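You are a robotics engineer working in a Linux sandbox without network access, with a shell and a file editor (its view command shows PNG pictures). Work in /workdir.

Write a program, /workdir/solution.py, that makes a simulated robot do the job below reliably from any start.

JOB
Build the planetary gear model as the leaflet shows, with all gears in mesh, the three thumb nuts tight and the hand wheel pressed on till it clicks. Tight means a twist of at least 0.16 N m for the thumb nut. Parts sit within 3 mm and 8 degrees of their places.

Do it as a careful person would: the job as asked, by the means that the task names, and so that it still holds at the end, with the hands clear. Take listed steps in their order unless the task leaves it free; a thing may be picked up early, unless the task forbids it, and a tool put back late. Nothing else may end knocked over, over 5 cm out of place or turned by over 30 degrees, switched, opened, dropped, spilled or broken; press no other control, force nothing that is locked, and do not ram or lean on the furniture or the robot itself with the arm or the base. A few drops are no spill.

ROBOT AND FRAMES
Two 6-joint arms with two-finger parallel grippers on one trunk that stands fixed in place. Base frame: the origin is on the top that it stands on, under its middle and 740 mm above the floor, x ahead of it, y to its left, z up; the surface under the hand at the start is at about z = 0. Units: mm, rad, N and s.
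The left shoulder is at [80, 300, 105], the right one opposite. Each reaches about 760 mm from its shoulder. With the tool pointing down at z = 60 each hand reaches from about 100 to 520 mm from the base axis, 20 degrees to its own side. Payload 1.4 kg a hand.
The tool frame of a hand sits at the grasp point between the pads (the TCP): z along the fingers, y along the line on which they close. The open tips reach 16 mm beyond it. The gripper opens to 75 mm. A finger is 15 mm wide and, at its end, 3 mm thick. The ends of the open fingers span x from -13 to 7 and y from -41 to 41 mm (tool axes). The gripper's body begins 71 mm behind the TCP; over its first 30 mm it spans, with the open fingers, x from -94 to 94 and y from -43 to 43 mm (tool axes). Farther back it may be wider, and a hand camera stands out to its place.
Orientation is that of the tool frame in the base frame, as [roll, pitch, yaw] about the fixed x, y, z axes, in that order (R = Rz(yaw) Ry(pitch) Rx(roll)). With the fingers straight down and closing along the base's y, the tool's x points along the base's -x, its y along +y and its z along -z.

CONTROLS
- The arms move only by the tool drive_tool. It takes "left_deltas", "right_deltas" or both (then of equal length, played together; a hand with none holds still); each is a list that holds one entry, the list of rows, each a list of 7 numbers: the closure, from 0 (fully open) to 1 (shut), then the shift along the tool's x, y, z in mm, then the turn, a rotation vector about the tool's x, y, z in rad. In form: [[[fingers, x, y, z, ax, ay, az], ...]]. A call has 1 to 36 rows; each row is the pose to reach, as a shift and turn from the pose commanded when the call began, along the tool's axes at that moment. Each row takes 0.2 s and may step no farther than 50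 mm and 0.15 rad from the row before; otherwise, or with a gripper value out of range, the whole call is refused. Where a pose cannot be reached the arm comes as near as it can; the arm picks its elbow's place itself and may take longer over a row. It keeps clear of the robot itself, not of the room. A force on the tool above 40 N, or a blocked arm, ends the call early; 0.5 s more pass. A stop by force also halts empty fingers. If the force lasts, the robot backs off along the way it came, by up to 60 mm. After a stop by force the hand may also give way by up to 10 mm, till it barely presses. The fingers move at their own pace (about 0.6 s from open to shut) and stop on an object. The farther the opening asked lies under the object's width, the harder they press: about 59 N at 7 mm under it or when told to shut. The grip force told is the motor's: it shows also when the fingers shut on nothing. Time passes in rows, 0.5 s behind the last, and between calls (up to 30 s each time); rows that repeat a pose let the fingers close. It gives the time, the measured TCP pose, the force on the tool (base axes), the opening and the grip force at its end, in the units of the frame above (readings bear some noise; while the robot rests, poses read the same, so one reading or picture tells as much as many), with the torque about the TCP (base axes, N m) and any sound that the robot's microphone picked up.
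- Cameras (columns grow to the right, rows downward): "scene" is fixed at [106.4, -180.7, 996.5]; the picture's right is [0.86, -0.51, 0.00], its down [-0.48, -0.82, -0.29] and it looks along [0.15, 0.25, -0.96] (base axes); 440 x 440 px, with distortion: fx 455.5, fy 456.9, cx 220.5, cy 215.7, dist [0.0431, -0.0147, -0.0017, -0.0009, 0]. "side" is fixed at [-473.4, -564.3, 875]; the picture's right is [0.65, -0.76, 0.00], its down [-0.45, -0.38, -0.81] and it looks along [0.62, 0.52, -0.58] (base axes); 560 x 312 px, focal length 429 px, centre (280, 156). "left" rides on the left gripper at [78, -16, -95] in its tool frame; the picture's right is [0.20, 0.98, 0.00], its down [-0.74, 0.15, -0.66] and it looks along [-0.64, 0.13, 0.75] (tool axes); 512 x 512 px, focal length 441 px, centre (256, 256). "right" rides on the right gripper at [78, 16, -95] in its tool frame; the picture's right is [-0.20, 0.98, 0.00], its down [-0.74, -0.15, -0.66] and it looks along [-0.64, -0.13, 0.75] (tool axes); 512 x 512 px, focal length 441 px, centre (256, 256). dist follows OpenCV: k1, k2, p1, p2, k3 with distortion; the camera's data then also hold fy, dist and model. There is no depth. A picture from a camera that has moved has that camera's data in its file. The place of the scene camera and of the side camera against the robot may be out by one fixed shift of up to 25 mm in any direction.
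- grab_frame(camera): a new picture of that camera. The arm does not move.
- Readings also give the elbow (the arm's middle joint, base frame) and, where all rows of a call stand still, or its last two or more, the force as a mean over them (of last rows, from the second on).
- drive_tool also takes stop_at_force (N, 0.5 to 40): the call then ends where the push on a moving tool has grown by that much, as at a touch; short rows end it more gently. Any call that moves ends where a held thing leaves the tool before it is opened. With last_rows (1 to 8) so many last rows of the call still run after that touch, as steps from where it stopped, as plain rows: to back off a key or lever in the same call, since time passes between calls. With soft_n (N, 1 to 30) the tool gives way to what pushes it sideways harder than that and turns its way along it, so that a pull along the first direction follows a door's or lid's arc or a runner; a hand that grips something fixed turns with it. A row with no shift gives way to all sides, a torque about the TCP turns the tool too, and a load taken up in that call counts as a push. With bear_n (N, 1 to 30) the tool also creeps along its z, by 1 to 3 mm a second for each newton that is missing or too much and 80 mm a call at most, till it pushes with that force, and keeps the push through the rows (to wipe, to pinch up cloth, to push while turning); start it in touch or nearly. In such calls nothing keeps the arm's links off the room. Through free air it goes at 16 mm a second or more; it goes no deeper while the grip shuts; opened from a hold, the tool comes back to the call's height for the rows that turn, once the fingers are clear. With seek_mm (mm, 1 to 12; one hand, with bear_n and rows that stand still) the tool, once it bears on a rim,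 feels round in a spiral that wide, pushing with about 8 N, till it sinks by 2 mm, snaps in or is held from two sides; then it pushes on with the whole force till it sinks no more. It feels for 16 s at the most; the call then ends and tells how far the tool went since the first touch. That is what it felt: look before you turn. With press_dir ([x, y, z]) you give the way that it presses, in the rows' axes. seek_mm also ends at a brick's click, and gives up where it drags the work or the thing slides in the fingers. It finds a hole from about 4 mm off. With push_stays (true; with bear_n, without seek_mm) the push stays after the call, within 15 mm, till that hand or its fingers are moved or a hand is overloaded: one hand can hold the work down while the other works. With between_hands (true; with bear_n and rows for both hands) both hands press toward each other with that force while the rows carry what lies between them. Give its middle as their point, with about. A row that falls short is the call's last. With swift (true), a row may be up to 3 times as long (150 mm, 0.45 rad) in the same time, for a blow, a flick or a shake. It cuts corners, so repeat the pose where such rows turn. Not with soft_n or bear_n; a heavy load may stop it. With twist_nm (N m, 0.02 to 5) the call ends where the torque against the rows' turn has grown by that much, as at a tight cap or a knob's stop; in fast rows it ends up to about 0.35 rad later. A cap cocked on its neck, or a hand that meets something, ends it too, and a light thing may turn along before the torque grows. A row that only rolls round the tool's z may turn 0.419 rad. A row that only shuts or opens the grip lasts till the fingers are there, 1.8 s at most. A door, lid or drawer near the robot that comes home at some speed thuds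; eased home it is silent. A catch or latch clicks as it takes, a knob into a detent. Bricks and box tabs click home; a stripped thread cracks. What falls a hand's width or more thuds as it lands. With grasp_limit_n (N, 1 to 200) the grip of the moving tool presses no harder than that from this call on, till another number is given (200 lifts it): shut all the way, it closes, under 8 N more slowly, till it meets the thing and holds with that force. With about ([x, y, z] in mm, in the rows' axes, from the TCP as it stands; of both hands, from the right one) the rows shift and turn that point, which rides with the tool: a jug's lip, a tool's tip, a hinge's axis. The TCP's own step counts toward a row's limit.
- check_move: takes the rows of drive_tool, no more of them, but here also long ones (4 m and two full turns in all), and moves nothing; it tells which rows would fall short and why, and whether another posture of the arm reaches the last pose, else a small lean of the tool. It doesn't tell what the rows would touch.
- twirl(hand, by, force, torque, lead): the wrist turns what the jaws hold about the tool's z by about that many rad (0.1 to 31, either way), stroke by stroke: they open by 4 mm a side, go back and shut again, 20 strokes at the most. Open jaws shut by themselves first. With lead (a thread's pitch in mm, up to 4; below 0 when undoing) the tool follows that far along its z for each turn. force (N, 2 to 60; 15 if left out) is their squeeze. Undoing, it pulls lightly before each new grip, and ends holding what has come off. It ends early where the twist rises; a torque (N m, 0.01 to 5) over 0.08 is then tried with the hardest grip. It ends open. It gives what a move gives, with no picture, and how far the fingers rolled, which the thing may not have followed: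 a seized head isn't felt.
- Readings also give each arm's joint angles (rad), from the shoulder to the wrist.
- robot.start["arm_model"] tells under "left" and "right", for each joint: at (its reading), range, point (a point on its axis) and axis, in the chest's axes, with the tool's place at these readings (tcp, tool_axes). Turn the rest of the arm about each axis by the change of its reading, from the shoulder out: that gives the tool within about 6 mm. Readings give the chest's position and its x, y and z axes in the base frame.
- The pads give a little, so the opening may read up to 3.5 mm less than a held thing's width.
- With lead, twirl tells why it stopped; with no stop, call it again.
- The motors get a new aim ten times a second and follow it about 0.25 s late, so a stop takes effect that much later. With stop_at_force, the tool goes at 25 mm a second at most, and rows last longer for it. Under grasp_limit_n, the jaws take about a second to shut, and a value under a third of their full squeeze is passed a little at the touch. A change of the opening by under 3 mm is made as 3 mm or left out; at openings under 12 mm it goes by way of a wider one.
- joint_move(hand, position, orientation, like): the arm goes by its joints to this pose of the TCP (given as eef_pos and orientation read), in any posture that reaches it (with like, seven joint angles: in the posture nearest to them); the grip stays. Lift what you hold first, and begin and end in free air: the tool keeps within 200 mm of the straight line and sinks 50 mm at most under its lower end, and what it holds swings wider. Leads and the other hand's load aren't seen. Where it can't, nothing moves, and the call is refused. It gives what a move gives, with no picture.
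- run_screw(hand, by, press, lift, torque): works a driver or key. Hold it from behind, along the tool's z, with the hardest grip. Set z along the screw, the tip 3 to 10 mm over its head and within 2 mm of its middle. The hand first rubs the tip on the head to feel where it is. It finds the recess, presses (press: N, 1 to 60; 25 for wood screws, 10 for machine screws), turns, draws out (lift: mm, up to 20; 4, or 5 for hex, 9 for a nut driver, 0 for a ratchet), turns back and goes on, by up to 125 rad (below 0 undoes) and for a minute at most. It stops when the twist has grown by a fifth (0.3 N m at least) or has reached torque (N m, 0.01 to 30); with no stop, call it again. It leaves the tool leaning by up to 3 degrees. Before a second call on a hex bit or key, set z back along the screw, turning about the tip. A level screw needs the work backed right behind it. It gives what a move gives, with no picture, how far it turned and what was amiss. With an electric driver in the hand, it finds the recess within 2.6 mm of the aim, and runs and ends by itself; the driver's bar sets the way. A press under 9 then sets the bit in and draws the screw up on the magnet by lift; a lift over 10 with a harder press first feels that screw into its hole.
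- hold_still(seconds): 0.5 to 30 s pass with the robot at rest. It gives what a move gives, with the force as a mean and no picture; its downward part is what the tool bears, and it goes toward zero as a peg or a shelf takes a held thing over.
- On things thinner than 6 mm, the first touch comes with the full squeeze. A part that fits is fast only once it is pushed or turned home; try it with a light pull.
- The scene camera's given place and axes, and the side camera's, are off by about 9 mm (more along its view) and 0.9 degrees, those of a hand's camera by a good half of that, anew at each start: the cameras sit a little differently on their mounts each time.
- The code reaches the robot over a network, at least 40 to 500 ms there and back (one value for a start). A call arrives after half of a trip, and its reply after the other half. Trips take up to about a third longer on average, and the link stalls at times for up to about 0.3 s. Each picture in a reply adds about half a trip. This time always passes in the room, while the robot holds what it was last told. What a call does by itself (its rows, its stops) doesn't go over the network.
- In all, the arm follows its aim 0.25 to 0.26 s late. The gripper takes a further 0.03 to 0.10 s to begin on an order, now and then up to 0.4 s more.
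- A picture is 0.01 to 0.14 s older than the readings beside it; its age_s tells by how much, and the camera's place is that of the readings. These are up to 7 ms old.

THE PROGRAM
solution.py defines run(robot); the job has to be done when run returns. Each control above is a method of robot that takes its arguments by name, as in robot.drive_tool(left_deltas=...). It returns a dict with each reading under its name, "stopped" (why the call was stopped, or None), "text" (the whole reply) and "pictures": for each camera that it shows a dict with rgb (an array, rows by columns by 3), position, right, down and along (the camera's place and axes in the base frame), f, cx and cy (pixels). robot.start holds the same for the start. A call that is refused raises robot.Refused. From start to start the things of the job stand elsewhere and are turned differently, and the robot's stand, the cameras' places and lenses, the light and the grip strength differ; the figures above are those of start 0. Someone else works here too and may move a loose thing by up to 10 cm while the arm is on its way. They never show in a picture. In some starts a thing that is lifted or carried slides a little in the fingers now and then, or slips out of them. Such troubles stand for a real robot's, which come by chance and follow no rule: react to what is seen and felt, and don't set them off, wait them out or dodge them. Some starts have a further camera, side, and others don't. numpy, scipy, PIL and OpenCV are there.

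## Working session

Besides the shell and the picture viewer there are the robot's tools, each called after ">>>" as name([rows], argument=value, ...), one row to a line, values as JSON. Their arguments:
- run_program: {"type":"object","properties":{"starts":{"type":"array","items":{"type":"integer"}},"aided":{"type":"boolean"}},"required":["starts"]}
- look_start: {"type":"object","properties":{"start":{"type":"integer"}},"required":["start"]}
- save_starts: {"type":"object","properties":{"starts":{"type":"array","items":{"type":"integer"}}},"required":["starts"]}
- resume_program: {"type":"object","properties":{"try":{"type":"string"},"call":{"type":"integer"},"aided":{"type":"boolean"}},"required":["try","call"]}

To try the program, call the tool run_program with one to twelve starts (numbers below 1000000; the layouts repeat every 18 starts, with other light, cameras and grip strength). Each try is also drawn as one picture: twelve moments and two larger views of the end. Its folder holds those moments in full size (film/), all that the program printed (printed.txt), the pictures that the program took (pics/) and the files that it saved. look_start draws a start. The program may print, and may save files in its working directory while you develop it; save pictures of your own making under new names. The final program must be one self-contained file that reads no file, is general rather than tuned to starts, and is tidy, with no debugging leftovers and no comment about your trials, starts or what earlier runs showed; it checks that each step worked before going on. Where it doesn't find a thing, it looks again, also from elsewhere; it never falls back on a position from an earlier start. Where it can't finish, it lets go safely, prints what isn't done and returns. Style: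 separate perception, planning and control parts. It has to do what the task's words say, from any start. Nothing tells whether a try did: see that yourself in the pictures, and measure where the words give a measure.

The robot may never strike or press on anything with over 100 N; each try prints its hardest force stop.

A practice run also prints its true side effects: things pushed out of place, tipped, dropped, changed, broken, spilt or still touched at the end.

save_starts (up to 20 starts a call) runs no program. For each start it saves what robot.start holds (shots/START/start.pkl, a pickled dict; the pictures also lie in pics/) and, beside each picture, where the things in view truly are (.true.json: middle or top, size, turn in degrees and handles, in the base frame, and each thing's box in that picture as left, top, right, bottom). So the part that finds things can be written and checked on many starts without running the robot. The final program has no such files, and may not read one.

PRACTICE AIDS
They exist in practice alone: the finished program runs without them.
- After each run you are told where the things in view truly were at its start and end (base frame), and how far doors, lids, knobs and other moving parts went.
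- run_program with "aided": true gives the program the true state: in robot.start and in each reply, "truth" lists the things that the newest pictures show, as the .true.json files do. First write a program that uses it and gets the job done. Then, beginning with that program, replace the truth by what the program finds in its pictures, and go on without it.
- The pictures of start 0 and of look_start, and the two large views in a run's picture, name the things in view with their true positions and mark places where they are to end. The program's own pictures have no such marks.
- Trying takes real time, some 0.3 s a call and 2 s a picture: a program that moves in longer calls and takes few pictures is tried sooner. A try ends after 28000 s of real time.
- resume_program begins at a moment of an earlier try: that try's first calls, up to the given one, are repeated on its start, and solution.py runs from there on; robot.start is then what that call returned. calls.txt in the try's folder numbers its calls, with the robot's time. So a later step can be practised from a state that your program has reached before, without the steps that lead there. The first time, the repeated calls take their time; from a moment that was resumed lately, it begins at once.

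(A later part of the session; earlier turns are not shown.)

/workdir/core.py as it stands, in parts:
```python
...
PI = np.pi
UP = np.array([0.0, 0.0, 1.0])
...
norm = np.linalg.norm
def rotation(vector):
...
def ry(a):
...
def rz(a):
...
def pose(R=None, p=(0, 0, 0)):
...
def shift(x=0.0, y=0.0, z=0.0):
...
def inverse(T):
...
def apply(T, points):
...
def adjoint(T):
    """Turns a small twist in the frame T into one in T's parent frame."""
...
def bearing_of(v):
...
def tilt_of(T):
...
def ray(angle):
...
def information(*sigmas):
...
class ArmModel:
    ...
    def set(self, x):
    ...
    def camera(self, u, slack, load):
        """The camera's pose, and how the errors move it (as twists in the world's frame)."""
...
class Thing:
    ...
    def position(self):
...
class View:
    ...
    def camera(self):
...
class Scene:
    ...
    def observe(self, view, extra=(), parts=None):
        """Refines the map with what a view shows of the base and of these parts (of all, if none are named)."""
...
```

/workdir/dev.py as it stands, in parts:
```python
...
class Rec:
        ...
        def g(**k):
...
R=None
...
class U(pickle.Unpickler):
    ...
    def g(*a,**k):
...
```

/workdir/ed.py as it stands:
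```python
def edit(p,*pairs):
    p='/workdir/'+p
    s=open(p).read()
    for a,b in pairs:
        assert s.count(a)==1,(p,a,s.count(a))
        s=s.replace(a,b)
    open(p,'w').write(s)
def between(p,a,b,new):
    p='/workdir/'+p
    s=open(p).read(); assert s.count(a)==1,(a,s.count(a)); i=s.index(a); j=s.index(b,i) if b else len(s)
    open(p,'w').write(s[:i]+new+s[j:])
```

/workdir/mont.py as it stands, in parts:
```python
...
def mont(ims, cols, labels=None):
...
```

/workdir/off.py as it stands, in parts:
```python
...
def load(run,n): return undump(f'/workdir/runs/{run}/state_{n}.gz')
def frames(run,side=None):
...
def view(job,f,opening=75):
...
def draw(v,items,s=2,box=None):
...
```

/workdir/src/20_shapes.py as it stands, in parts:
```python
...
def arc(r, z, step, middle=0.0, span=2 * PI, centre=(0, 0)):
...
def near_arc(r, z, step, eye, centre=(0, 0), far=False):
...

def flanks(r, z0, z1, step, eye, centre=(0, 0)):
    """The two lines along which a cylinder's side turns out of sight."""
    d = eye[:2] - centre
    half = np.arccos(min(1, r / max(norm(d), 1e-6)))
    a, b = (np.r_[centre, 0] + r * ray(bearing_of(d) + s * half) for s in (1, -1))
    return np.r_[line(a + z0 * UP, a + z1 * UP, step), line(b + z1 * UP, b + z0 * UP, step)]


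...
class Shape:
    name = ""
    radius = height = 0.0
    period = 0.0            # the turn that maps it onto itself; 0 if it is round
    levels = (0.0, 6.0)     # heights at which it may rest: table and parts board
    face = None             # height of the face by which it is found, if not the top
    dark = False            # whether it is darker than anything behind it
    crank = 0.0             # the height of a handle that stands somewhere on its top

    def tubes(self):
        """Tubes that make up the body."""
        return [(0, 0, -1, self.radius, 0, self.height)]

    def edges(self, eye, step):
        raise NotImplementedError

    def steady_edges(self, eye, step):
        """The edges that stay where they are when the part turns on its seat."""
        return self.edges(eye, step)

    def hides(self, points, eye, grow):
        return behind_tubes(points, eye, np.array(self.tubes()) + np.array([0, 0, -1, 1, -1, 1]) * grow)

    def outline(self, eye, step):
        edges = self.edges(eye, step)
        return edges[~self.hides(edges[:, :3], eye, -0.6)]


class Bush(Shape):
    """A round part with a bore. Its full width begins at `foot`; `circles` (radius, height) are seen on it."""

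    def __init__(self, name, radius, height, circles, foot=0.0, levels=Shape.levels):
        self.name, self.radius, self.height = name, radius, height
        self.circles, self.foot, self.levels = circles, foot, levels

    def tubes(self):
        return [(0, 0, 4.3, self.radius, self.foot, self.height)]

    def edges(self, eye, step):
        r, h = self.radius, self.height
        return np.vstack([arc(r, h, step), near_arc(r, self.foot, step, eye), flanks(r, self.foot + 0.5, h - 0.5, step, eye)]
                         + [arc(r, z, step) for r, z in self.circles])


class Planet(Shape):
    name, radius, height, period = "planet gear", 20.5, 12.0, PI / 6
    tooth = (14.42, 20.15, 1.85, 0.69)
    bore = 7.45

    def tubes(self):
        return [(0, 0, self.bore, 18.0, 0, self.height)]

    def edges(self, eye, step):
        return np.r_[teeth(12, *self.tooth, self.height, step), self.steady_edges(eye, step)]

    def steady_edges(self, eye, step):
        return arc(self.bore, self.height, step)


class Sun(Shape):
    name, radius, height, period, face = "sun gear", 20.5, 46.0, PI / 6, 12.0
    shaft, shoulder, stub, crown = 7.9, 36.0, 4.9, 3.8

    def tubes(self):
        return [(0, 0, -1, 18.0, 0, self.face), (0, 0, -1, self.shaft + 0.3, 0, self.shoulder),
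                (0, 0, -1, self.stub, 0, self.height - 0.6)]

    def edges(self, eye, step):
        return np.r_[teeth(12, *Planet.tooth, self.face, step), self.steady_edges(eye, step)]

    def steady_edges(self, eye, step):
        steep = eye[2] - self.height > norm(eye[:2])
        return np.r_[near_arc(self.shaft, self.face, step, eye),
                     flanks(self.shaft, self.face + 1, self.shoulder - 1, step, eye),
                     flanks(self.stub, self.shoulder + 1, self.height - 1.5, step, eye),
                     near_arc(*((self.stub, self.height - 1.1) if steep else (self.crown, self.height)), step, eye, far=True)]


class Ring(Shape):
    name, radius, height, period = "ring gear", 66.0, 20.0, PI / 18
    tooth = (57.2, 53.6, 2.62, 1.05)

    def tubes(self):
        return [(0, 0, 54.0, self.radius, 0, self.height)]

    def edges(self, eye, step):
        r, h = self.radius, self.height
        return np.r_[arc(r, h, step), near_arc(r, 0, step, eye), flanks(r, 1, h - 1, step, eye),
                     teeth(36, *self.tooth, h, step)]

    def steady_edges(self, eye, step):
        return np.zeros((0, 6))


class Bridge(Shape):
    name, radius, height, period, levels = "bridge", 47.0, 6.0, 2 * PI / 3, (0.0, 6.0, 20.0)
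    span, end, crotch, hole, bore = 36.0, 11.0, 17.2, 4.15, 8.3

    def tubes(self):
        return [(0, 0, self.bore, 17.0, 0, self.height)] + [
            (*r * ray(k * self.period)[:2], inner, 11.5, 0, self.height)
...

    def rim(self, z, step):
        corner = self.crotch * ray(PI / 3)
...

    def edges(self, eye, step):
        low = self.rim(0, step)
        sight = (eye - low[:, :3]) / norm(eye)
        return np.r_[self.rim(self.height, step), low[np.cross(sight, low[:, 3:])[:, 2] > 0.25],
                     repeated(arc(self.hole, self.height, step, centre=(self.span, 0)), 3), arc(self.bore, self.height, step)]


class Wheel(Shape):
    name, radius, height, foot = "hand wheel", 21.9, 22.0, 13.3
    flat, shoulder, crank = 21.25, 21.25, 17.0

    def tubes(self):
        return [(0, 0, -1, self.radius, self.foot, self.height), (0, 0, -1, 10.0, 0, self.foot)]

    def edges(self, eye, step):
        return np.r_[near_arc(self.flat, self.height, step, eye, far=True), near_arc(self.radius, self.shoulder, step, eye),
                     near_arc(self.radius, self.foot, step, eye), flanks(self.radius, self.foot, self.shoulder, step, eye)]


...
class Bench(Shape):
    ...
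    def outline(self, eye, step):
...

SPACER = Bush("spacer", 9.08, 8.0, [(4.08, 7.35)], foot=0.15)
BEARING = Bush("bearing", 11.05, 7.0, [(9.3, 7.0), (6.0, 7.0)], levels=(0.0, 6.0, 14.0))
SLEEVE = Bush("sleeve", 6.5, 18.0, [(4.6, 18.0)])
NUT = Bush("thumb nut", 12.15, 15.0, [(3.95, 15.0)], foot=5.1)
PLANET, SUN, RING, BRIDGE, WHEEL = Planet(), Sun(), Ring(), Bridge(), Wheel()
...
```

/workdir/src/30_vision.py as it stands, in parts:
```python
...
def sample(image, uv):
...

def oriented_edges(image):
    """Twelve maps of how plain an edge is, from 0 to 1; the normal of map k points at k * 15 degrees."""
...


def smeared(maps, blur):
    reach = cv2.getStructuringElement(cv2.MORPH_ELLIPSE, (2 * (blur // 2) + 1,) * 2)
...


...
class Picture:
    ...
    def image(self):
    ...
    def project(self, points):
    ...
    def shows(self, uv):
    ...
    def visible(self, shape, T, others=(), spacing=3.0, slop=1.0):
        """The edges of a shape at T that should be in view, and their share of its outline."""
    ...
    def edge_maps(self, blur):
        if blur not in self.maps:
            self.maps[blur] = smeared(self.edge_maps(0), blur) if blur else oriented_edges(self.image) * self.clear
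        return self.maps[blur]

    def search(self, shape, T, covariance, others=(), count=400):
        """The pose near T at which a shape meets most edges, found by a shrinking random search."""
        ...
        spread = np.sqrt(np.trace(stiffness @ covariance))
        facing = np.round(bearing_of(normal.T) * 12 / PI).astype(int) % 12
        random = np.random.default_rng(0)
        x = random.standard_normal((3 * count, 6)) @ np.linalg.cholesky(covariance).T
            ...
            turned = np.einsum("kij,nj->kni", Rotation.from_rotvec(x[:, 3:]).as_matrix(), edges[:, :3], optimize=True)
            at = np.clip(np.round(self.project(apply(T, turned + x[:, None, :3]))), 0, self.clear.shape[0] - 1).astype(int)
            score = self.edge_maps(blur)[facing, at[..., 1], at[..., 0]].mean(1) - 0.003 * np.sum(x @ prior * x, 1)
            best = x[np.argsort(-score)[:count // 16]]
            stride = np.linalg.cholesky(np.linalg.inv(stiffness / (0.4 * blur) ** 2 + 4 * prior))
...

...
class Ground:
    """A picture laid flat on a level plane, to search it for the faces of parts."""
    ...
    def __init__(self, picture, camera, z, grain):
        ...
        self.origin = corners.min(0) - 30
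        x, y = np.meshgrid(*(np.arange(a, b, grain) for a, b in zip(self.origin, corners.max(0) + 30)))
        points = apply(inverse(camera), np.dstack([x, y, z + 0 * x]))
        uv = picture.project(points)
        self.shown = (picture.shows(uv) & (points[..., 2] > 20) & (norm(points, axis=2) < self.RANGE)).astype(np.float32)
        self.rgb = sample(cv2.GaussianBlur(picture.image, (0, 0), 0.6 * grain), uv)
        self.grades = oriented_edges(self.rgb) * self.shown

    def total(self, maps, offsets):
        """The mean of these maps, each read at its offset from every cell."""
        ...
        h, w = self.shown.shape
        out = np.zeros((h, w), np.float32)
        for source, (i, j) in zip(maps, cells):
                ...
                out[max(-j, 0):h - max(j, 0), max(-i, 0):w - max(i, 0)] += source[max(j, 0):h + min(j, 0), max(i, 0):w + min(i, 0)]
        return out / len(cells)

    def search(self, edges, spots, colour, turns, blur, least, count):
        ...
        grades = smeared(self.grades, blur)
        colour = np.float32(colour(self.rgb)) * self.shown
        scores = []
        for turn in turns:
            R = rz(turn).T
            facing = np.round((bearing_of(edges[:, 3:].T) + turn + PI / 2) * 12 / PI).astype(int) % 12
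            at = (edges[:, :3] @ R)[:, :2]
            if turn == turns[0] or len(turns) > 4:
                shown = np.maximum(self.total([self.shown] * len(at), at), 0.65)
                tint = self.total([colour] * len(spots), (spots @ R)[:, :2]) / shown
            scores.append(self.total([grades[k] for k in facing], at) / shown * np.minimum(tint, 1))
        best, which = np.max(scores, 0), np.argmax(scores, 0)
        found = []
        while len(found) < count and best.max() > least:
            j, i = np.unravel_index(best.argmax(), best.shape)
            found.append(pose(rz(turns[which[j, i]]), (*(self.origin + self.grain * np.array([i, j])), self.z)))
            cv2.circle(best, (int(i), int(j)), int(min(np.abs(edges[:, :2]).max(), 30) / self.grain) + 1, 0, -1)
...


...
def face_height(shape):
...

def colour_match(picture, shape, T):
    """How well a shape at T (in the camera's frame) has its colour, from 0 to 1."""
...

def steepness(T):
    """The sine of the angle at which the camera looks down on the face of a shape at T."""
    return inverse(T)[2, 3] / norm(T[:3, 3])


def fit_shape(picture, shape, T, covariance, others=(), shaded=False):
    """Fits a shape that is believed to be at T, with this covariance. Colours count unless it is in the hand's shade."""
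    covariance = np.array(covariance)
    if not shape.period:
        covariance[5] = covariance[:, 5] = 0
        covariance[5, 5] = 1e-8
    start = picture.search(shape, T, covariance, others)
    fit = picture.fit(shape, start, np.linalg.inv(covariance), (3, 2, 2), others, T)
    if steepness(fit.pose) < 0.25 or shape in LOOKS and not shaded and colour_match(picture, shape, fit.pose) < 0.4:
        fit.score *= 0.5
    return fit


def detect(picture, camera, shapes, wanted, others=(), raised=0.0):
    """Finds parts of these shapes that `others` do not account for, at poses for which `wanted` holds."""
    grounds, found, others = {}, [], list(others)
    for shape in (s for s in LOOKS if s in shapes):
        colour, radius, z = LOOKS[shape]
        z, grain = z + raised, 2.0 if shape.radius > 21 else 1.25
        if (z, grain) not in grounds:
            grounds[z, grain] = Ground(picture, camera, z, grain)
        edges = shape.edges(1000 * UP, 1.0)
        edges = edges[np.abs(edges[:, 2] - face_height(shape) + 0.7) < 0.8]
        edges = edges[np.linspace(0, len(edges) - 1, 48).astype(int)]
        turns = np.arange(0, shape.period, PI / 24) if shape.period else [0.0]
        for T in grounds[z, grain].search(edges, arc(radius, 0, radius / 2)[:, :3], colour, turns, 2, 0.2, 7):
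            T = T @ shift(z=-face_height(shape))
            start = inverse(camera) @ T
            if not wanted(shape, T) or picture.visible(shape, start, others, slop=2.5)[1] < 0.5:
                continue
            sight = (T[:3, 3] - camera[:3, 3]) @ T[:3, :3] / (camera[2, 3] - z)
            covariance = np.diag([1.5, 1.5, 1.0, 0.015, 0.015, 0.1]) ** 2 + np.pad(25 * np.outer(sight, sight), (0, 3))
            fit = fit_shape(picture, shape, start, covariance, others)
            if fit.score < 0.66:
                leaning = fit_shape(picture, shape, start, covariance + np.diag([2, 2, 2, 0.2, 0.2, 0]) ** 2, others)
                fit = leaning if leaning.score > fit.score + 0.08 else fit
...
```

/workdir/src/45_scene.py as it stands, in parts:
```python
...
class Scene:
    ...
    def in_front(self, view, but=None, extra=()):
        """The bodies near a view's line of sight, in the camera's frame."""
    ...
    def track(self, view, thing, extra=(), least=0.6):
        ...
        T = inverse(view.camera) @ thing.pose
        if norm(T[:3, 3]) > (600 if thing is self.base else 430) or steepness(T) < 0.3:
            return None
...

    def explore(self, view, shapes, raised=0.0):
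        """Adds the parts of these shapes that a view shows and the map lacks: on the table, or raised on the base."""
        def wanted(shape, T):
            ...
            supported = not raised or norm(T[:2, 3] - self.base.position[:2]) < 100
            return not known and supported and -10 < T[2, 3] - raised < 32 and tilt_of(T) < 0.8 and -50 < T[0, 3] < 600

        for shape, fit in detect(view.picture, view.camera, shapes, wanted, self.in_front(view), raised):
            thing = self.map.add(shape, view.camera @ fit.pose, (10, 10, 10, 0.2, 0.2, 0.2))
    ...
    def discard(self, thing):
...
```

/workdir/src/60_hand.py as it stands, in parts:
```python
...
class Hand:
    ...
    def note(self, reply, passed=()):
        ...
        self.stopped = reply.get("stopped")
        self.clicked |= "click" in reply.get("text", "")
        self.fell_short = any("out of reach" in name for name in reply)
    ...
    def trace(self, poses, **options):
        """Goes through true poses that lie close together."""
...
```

View /workdir/view/a.png

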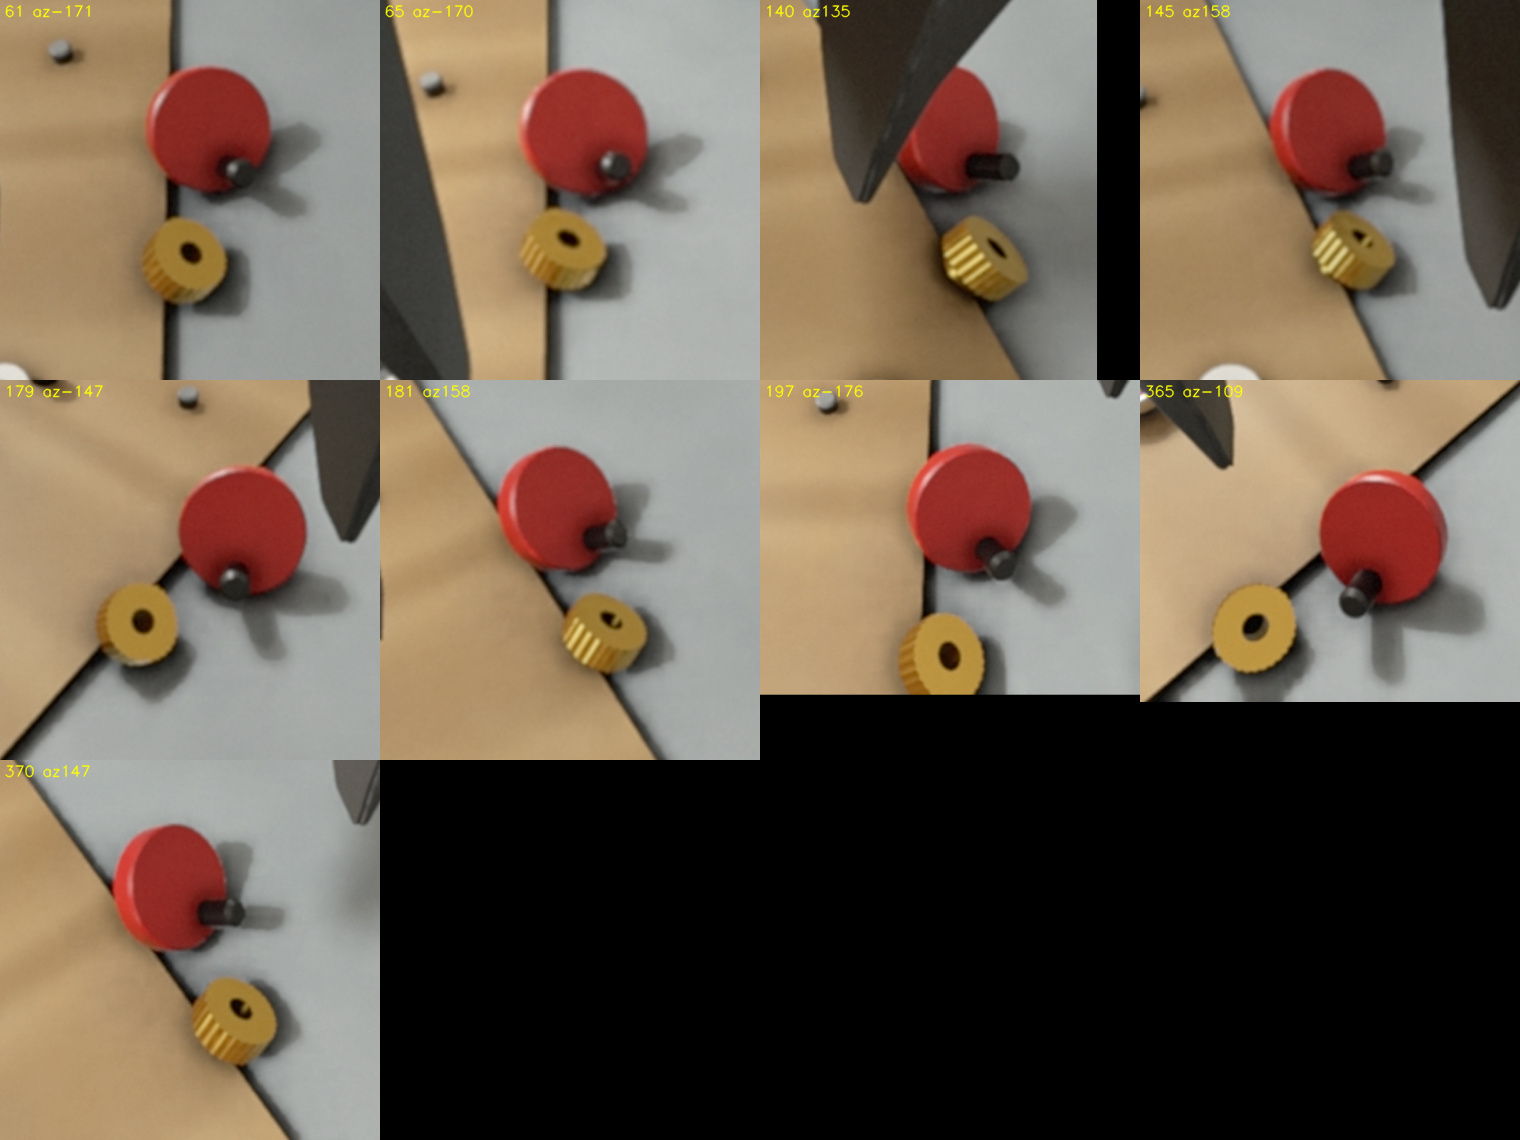

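```bash
cd /workdir && cp -r src old/src_0500 && python3 - <<'EOF'
from ed import *
edit('src/20_shapes.py',
('''def flanks(r, z0''','''def rim(r, z, step, eye, facing):
    """The outer circle of a face that looks up (1) or down (-1): all of it if the face is seen, else its near side."""
    return arc(r, z, step) if (eye[2] - z) * facing > 0 else near_arc(r, z, step, eye)


def flanks(r, z0'''),
('''    face = None             # height of the face by which it is found, if not the top
''','''    face = None             # height of the face by which it is found, if not the top
    foot = 0.0              # height at which its full width begins
    tumble = PI / 2         # how far it can lie from upright; past a right angle only if its two ends differ
'''),
('''    def outline(self, eye, step):
        edges = self.edges(eye, step)
        return edges[~self.hides(edges[:, :3], eye, -0.6)]
''','''    def outline(self, eye, step):
        edges = self.edges(eye, step)
        return edges[~self.hides(edges[:, :3], eye, -0.6)]

    @cached_property
    def hull(self):
        """Points on the outside of the body."""
        return np.vstack([arc(r, z, r / 3, centre=(x, y))[:, :3] for x, y, _, r, *ends in self.tubes() for z in ends])

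    @property
    def middle(self):
        return (self.foot + self.height) / 2 * UP

    def resting(self, R, point):
        """Its pose when it is turned by R and rests on the level of a point, with its middle over that point."""
        return pose(R, point - R @ self.middle * (1, 1, 0) - (self.hull @ R[2]).min() * UP)
'''))
between('src/20_shapes.py','class Bush(Shape):','class Planet(Shape):','''class Bush(Shape):
    """A round part with a bore and like ends. `circles` (radius, depth) are seen on its faces."""

    def __init__(self, name, radius, height, circles, foot=0.0, levels=Shape.levels):
        self.name, self.radius, self.height = name, radius, height
        self.circles, self.foot, self.levels = circles, foot, levels

    def tubes(self):
        return [(0, 0, 4.3, self.radius, self.foot, self.height)]

    def edges(self, eye, step):
        r, h = self.radius, self.height
        faces = [arc(r, h - depth if eye[2] > h else depth, step) for r, depth in self.circles if not 0 < eye[2] < h]
        return np.vstack([rim(r, h, step, eye, 1), rim(r, self.foot, step, eye, -1),
                          flanks(r, self.foot + 0.5, h - 0.5, step, eye), *faces])


class Nut(Bush):
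    tumble, hub = PI, 7.0

    def tubes(self):
        return super().tubes() + [(0, 0, 4.3, self.hub, 0, self.foot)]

    def edges(self, eye, step):
        below = [rim(self.hub, 0, step, eye, -1)] if eye[2] < self.height + 0.2 * norm(eye) else []
        return np.vstack([super().edges(eye, step), *below])


''')
edit('src/20_shapes.py',
('''    shaft, shoulder, stub, crown = 7.9, 36.0, 4.9, 3.8
''','''    shaft, shoulder, stub, crown, tumble = 7.9, 36.0, 4.9, 3.8, 2.1
'''),
('''    name, radius, height, period = "ring gear", 66.0, 20.0, PI / 18
''','''    name, radius, height, period, tumble = "ring gear", 66.0, 20.0, PI / 18, 0.7
'''),
('''    span, end, crotch, hole, bore = 36.0, 11.0, 17.2, 4.15, 8.3
''','''    span, end, crotch, hole, bore, tumble = 36.0, 11.0, 17.2, 4.15, 8.3, 0.7
'''),
('''    def rim(self, z, step):''','''    def contour(self, z, step):'''),
('''        low = self.rim(0, step)''','''        low = self.contour(0, step)'''),
('''np.r_[self.rim(self.height, step), low''','''np.r_[self.contour(self.height, step), low'''),
('''    flat, shoulder, crank = 21.25, 21.25, 17.0
''','''    flat, shoulder, hub, crank, tumble = 21.25, 21.25, 10.0, 17.0, PI
'''),
('(0, 0, -1, 10.0, 0, self.foot)','(0, 0, -1, self.hub, 0, self.foot)'),
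('''        return np.r_[near_arc(self.flat, self.height, step, eye, far=True), near_arc(self.radius, self.shoulder, step, eye),
                     near_arc(self.radius, self.foot, step, eye), flanks(self.radius, self.foot, self.shoulder, step, eye)]
''','''        r = self.radius
        more = near_arc(self.flat, self.height, step, eye, far=True) if eye[2] > self.height else rim(self.hub, 0, step, eye, -1)
        return np.r_[near_arc(r, self.shoulder, step, eye), rim(r, self.foot, step, eye, -1),
                     flanks(r, self.foot, self.shoulder, step, eye), more]
'''),
('''[(4.08, 7.35)], foot=0.15)''','''[(4.08, 0.65)], foot=0.15)'''),
('''[(9.3, 7.0), (6.0, 7.0)]''','''[(9.3, 0.0), (6.0, 0.0)]'''),
('''[(4.6, 18.0)]''','''[(4.6, 0.0)]'''),
('''NUT = Bush("thumb nut", 12.15, 15.0, [(3.95, 15.0)], foot=5.1)''','''NUT = Nut("thumb nut", 12.15, 15.0, [(3.95, 0.0)], foot=5.1)'''))

between('src/30_vision.py','def oriented_edges(image):','def smeared','''def oriented_edges(image, where):
    """Twelve maps of how plain an edge is, from 0 to 255; the normal of map k points at k * 15 degrees."""
    gx, gy = (cv2.Scharr(image, -1, *d, scale=1 / 32) for d in ((1, 0), (0, 1)))
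    xx, xy, yy = (cv2.transform(a * b, np.full((1, 3), 1 / 3)) for a, b in ((gx, gx), (gx, gy), (gy, gy)))
    gain = where / (cv2.blur(image.mean(2), (3, 3)) + 25)
    maps = np.empty((12, *xx.shape), np.uint8)
    for k in range(6):
        c, s, _ = np.float32(ray(k * PI / 12))
        across = np.maximum(c * c * xx + 2 * c * s * xy + s * s * yy, 0)
        excess = np.sqrt(across) - np.sqrt(np.maximum(xx + yy - across, 0))
        for index, sign in ((k, 1), (k + 6, -1)):
            grade = np.maximum(sign * excess - 0.5, 0) * gain
            maps[index] = 255 * grade / (grade + 0.05)
    return maps


def facing_of(angle):
    return np.round(angle * 12 / PI).astype(int) % 12


''')
edit('src/30_vision.py',
('oriented_edges(self.image) * self.clear','oriented_edges(self.image, self.clear)'),
('''        facing = np.round(bearing_of(normal.T) * 12 / PI).astype(int) % 12
        random''','''        random'''),
('''            at = np.clip(np.round(self.project(apply(T, turned + x[:, None, :3]))), 0, self.clear.shape[0] - 1).astype(int)
            score = self.edge_maps(blur)[facing, at[..., 1], at[..., 0]].mean(1) - 0.003 * np.sum(x @ prior * x, 1)
''','''            score = self.match(self.project(apply(T, turned + x[:, None, :3])), normal, blur) - 0.003 * np.sum(x @ prior * x, 1)
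'''),
('''    def search(self, shape, T, covariance''','''    def match(self, uv, normal, blur):
        """How well each of many outlines lies on edges with these normals, from 0 to 1."""
        at = np.clip(np.round(uv), 0, self.clear.shape[0] - 1).astype(int)
        return self.edge_maps(blur)[facing_of(bearing_of(normal.T)), at[..., 1], at[..., 0]].mean(1) / 255

    def slide(self, shape, T, reach, others):
        """Shifts a shape across the line of sight to where it meets most edges. Gives the score and the pose."""
        edges, seen = self.visible(shape, T, others, spacing=5.0)
        if seen < 0.5:
            return 0.0, T
        _, uv, normal = self.trace(T, edges)
        shifts = np.stack(np.meshgrid(*[np.linspace(-reach, reach, 15)] * 2), -1).reshape(-1, 2)
        scores = self.match(uv + shifts[:, None] * self.f / T[2, 3], normal, 2)
        return scores.max(), shift(*shifts[scores.argmax()]) @ T

    def search(self, shape, T, covariance'''),
('''        x, y = np.meshgrid(*(np.arange(a, b, grain) for a, b in zip(self.origin, corners.max(0) + 30)))
        points = apply(inverse(camera), np.dstack([x, y, z + 0 * x]))
        uv = picture.project(points)
''','''        x, y = (np.arange(a, b, grain, np.float32) for a, b in zip(self.origin, corners.max(0) + 30))
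        back = np.float32(inverse(camera @ np.eye(4)) @ shift(z=z))[:3].T
        points = x[:, None] * back[0] + y[:, None, None] * back[1] + back[3]
        uv = picture.project(points)
'''.replace(' @ np.eye(4)','')),
('''(norm(points, axis=2) < self.RANGE)).astype(np.float32)''','''(norm(points, axis=2) < self.RANGE)).astype(np.uint8)'''),
('oriented_edges(self.rgb) * self.shown','oriented_edges(self.rgb, self.shown)'),
('''        out = np.zeros((h, w), np.float32)''','''        out = np.zeros((h, w), np.uint16)'''),
('''        return out / len(cells)''','''        return out / np.float32(len(cells))'''),
('''        colour = np.float32(colour(self.rgb)) * self.shown
        scores = []
''','''        colour = np.uint8(255 * colour(self.rgb)) * self.shown
        best, which = np.zeros((2, *self.shown.shape), np.float32)
'''),
('''            facing = np.round((bearing_of(edges[:, 3:].T) + turn + PI / 2) * 12 / PI).astype(int) % 12
''','''            facing = facing_of(bearing_of(edges[:, 3:].T) + turn + PI / 2)
'''),
('''(spots @ R)[:, :2]) / shown
            scores.append(self.total([grades[k] for k in facing], at) / shown * np.minimum(tint, 1))
        best, which = np.max(scores, 0), np.argmax(scores, 0)
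''','''(spots @ R)[:, :2]) / shown / 255
            score = self.total([grades[k] for k in facing], at) / shown / 255 * np.minimum(tint, 1)
            which[score > best] = turn
            best = np.maximum(best, score)
'''),
('rz(turns[which[j, i]])','rz(which[j, i])'))
between('src/30_vision.py','def colour_match(picture',None,'''def steepness(T):
    """The sine of the angle at which the camera looks down on the face of a shape at T."""
    return inverse(T)[2, 3] / norm(T[:3, 3])


def side_colour(shape):
    return {NUT: yellow, BEARING: white}.get(shape, LOOKS[shape][0])


def colour_match(picture, shape, T):
    """How well a shape at T (in the camera's frame) has its colour, from 0 to 1."""
    colour, radius, _ = LOOKS[shape]
    spots = arc(radius, face_height(shape) if steepness(T) > 0 else shape.foot, radius / 4)
    if abs(steepness(T)) < (0.92 if shape in (NUT, SLEEVE) else 0.25):
        *_, radius, bottom, top = max(shape.tubes(), key=lambda tube: tube[5] - tube[4])
        colour, spots = side_colour(shape), arc(radius, (bottom + top) / 2, 1.0, bearing_of(inverse(T)[:3, 3]), 1.8)
    uv = picture.project(apply(T, spots[:, :3]))
    uv = uv[picture.shows(uv)]
    return float(colour(sample(picture.image, uv[None])).mean()) if len(uv) else 0.5


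def fit_shape(picture, shape, T, covariance, others=(), shaded=False):
    """Fits a shape that is believed to be at T, with this covariance. Colours count unless it is in the hand's shade."""
    covariance = np.array(covariance)
    if not shape.period:
        covariance[5] = covariance[:, 5] = 0
        covariance[5, 5] = 1e-8
    start = picture.search(shape, T, covariance, others)
    fit = picture.fit(shape, start, np.linalg.inv(covariance), (3, 2, 2), others, T)
    if shape in LOOKS and not shaded and colour_match(picture, shape, fit.pose) < 0.4:
        fit.score *= 0.5
    return fit


def sighting_doubt(shape, T, tilt):
    """The covariance of a pose that comes from one picture: its distance is the least sure."""
    sight = T[:3, 3] @ T[:3, :3] / norm(T[:3, 3])
    own = np.diag([1.5, 1.5, 1.0, tilt, tilt, 0.1]) ** 2 + np.pad(40 * np.outer(sight, sight), (0, 3))
    return adjoint(shift(*shape.middle)) @ own @ adjoint(shift(*shape.middle)).T


def fit_tumbled(picture, camera, shape, point, floor, others):
    """The best fit of a shape that rests any way up on a floor, and is seen in the direction of a point."""
    eye, starts = camera[:3, 3], []
    spins = np.arange(0, shape.period, min(PI / 18, shape.period / 2)) if shape.period else [0.0]
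    for tilt in np.arange(0, shape.tumble + 0.1, PI / 10):
        for way, spin in itertools.product(np.linspace(0, 2 * PI, int(1 + 20 * abs(np.sin(tilt))), endpoint=False), spins):
            T = shape.resting(rz(way) @ ry(tilt) @ rz(spin - way), floor * UP)
            middle = apply(T, shape.middle)
            T[:3, 3] += eye + (point - eye) * (middle[2] - eye[2]) / (point[2] - eye[2]) - middle
            starts.append(picture.slide(shape, inverse(camera) @ T, 4 + min(shape.radius, 25) / 4, others))
    starts = sorted(starts, key=lambda start: -start[0] * min(1.0, 0.5 + colour_match(picture, shape, start[1])))[:5]
    return max((fit_shape(picture, shape, T, sighting_doubt(shape, T, 0.15), others) for _, T in starts), key=lambda fit: fit.score)


def patches(picture, camera, shape, z):
    """Points at height z, in the directions of patches that have a shape's colour and about its size."""
    mask = cv2.morphologyEx(np.uint8((side_colour(shape)(picture.image) > 0.5) & picture.clear), cv2.MORPH_OPEN, np.ones((5, 5)))
    _, _, stats, centres = cv2.connectedComponentsWithStats(mask)
    for area, uv in zip(stats[1:, cv2.CC_STAT_AREA], centres[1:]):
        sight = camera[:3, :3] @ np.r_[(uv - picture.centre) / picture.f, 1]
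        depth = (camera[2, 3] - z) / max(-sight[2], 0.01)
        if depth * norm(sight) < 400 and 0.2 < area * (depth / picture.f / shape.radius) ** 2 / PI < 3:
            yield camera[:3, 3] + depth * sight


def detect(picture, camera, shapes, wanted, others=(), raised=0.0, tumbled=False):
    """Finds parts of these shapes that `others` do not account for, at poses for which `wanted` holds.

    They are taken to be about upright unless `tumbled` is set."""
    grounds, found, others = {}, [], list(others)
    for shape in (s for s in LOOKS if s in shapes):
        colour, radius, z = LOOKS[shape]
        z, grain = z + raised, 2.0 if shape.radius > 21 else 1.25
        if (z, grain) not in grounds:
            grounds[z, grain] = Ground(picture, camera, z, grain)
        edges = shape.edges(1000 * UP, 1.0)
        edges = edges[np.abs(edges[:, 2] - face_height(shape) + 0.7) < 0.8]
        edges = edges[np.linspace(0, len(edges) - 1, 48).astype(int)]
        turns = np.arange(0, shape.period, PI / 24) if shape.period else [0.0]
        faces = grounds[z, grain].search(edges, arc(radius, 0, radius / 2)[:, :3], colour, turns, 2, 0.2, 7)
        starts = [(T @ shift(z=-face_height(shape)), k < 2) for k, T in enumerate(faces)]
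        if tumbled:
            starts += [(shift(*p - shape.middle), True) for p in patches(picture, camera, shape, raised + 3 + shape.middle[2])]
        for T, likely in starts:
            start = inverse(camera) @ T
            if not wanted(shape, T) or picture.visible(shape, start, others, slop=2.5)[1] < 0.5:
                continue
            fit = fit_shape(picture, shape, start, sighting_doubt(shape, start, 0.015), others)
            if fit.score < 0.66:
                other = (fit_tumbled(picture, camera, shape, apply(T, shape.middle), raised + 2, others) if tumbled and likely
                         else fit_shape(picture, shape, start, sighting_doubt(shape, start, 0.2), others))
                fit = other if other.score > fit.score + 0.08 else fit
            if fit.score > 0.5 and fit.seen > 0.6 and wanted(shape, camera @ fit.pose):
                found.append((shape, fit))
                others.append((shape, fit.pose))
    return found
''')
edit('src/45_scene.py',
('''        if norm(T[:3, 3]) > (600 if thing is self.base else 430) or steepness(T) < 0.3:''',
'''        if norm(T[:3, 3]) > min(600 if thing is self.base else 430, (view.camera[2, 3] - thing.position[2]) / 0.3):'''),
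('''    def explore(self, view, shapes, raised=0.0):''','''    def explore(self, view, shapes, raised=0.0, tumbled=False):'''),
('''            return not known and supported and -10 < T[2, 3] - raised < 32 and tilt_of(T) < 0.8 and -50 < T[0, 3] < 600
''','''            resting = -10 < apply(T, shape.hull)[:, 2].min() - raised < 32 and (tumbled or tilt_of(T) < 0.8)
            return not known and supported and resting and -50 < T[0, 3] < 600
'''),
('self.in_front(view), raised):','self.in_front(view), raised, tumbled):'))
edit('src/60_hand.py',('''self.clicked |= "click" in reply.get("text", "")''','''self.clicked |= any(word in str(reply.get("heard")) for word in ("snap", "click"))'''))
EOF
python3 build.py && python3 lint.py
cat > o2.py <<'EOF'
from off import *
from mont import mont
job=load('034_start36',177); sc=job.scene; ims=[];lab=[]
for t in list(sc.parts):
    if t.shape is NUT and t.position[0]<400: sc.discard(t)
for n,s,f in frames('034_start36','right'):
    if n not in (61,65,140,145,179,181,197,365,370): continue
    v=view(job,f); t0=time.process_time()
    def wanted(shape,T): return not any(t.shape is shape and norm(t.position[:2]-T[:2,3])<1.5*shape.radius for t in sc.parts) and T[0,3]<600
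    r=detect(v.picture,v.camera,{NUT,WHEEL},wanted,sc.in_front(v),0,True)
    print(n,'%.1fs'%(time.process_time()-t0),[(s.name,'%.2f'%g.score,apply(v.camera@g.pose,s.middle).round(),(v.camera@g.pose)[:3,2]) for s,g in r])
    q=apply(inverse(v.camera),(345,-240,12.))
    ims.append(cv2.resize(draw(v,[(s,g.pose,(0,255,0)) for s,g in r],2,(q,int(65*441/q[2]))),(380,380)));lab.append(n)
cv2.imwrite('view/a.png',mont(ims,5,lab))
EOF
python3 o2.py
```

```text
unused globals set()
unknown attrs {'Refused', 'check_move', 'start', '__dict__', 'hold_still', 'drive_tool', 'grab_frame'}
unused attrs {'k', 'y'}
long lines [1352]
61 1.6s [('hand wheel', '0.55', array([ 366., -248.,   18.]), array([-0.57, -0.17,  0.8 ])), ('thumb nut', '0.57', array([ 315., -239.,   16.]), array([ 0.03, -0.55,  0.84]))]
65 1.7s [('hand wheel', '0.64', array([ 366., -247.,   18.]), array([-0.81, -0.05,  0.59])), ('hand wheel', '0.53', array([ 355., -247.,   26.]), array([-0.79, -0.04,  0.62])), ('thumb nut', '0.52', array([ 313., -239.,   16.]), array([ 0.01, -0.59,  0.81]))]
140 3.5s [('thumb nut', '0.63', array([ 314., -234.,   18.]), array([-0.  , -0.57,  0.82]))]
145 3.4s [('hand wheel', '0.52', array([ 369., -249.,   15.]), array([-0.68, -0.3 ,  0.67])), ('thumb nut', '0.56', array([ 313., -237.,   17.]), array([ 0.01, -0.58,  0.82]))]
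179 2.0s [('hand wheel', '0.62', array([ 365., -248.,   18.]), array([-0.6 , -0.19,  0.78])), ('thumb nut', '0.60', array([ 316., -240.,   15.]), array([ 0.01, -0.54,  0.84]))]
181 2.2s [('hand wheel', '0.50', array([ 367., -248.,   16.]), array([-0.69,  0.22,  0.69])), ('thumb nut', '0.57', array([ 316., -237.,   15.]), array([ 0.03, -0.55,  0.83]))]
197 1.6s [('hand wheel', '0.53', array([ 365., -247.,   18.]), array([-0.54,  0.  ,  0.84])), ('thumb nut', '0.64', array([ 316., -238.,   15.]), array([ 0.02, -0.53,  0.85]))]
365 1.9s [('hand wheel', '0.55', array([ 365., -246.,   18.]), array([-0.37, -0.31,  0.88])), ('thumb nut', '0.73', array([ 317., -240.,   14.]), array([-0.  , -0.33,  0.94]))]
370 1.7s [('thumb nut', '0.55', array([ 316., -237.,   15.]), array([ 0.03, -0.54,  0.84]))]
```

View /workdir/view/a.png

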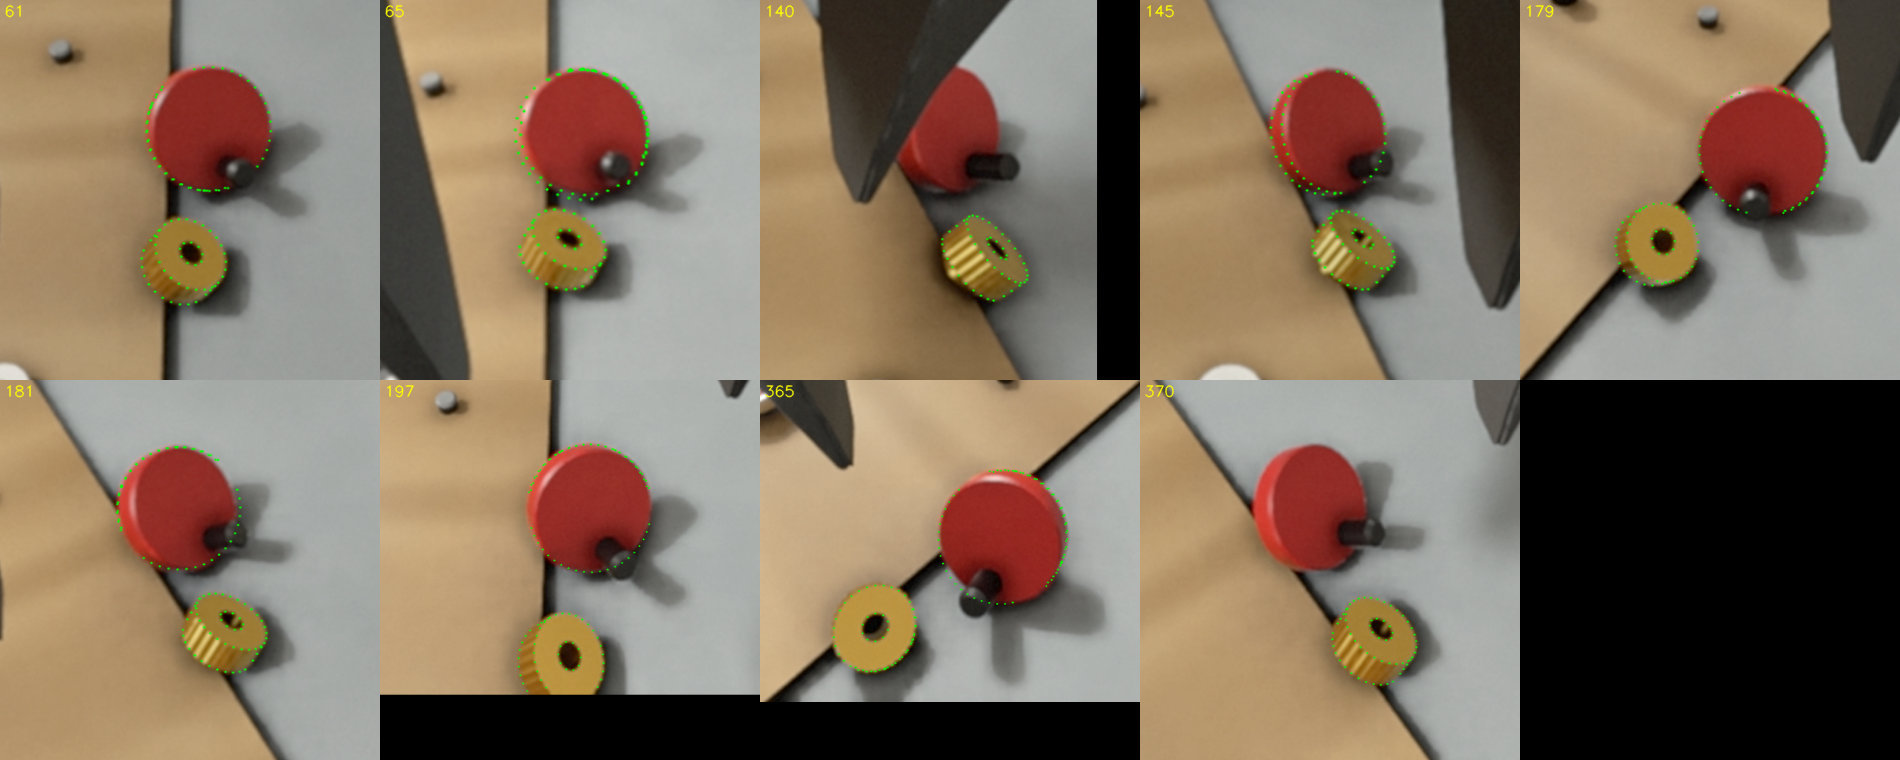

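```bash
cd /workdir && cat > o3.py <<'EOF'
from off import *
from mont import mont
from scipy.optimize import minimize
job=load('034_start36',177); sc=job.scene; V=[]
for n,s,f in frames('034_start36','right'):
    if n in (61,65,145,179,181,197,365,370):
        v=view(job,f); V.append(v)
        sc.observe(v)
def P(x):
    R=rotation((x[3],x[4],0)); return pose(R,x[:3]-R@WHEEL.middle)
def cost(x):
    return -np.mean([v.picture.fit(WHEEL,inverse(v.camera)@P(x),information(.15,.15,.1,.002,.002,1e-4),(2,)).score for v in V])
best=min((minimize(cost,[366,-248,17,a,b],method='Nelder-Mead',options=dict(initial_simplex=np.array([366,-248,17,a,b])+np.r_[np.zeros((1,5)),np.diag([1,1,1,.1,.1])],maxfev=150)) for a,b in((.4,-.7),(.2,-.8),(.45,-.55))),key=lambda r:r.fun)
T=P(best.x); print(best.fun,best.x,T[:3,2],np.degrees(tilt_of(T)),apply(T,WHEEL.hull)[:,2].min())
ims=[]
for v in V:
    g=v.picture.fit(WHEEL,inverse(v.camera)@T,information(.3,.3,.1,.002,.002,1e-4),(2,2)); print('%.2f'%g.score,end=' ')
    q=apply(g.pose,WHEEL.middle); ims.append(cv2.resize(draw(v,[(WHEEL,g.pose,(0,255,0))],5,(q,int(30*441/q[2]))),(460,460)))
cv2.imwrite('view/a.png',mont(ims,4))
EOF
python3 o3.py
```

```text
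-0.47233187671861837 [ 364.13 -247.07   19.68    0.35   -0.75] [-0.67 -0.31  0.68] 47.27716706967399 0.3747347287909477
0.49 0.44 0.45 0.49 0.45 0.51 0.49 0.48 
```

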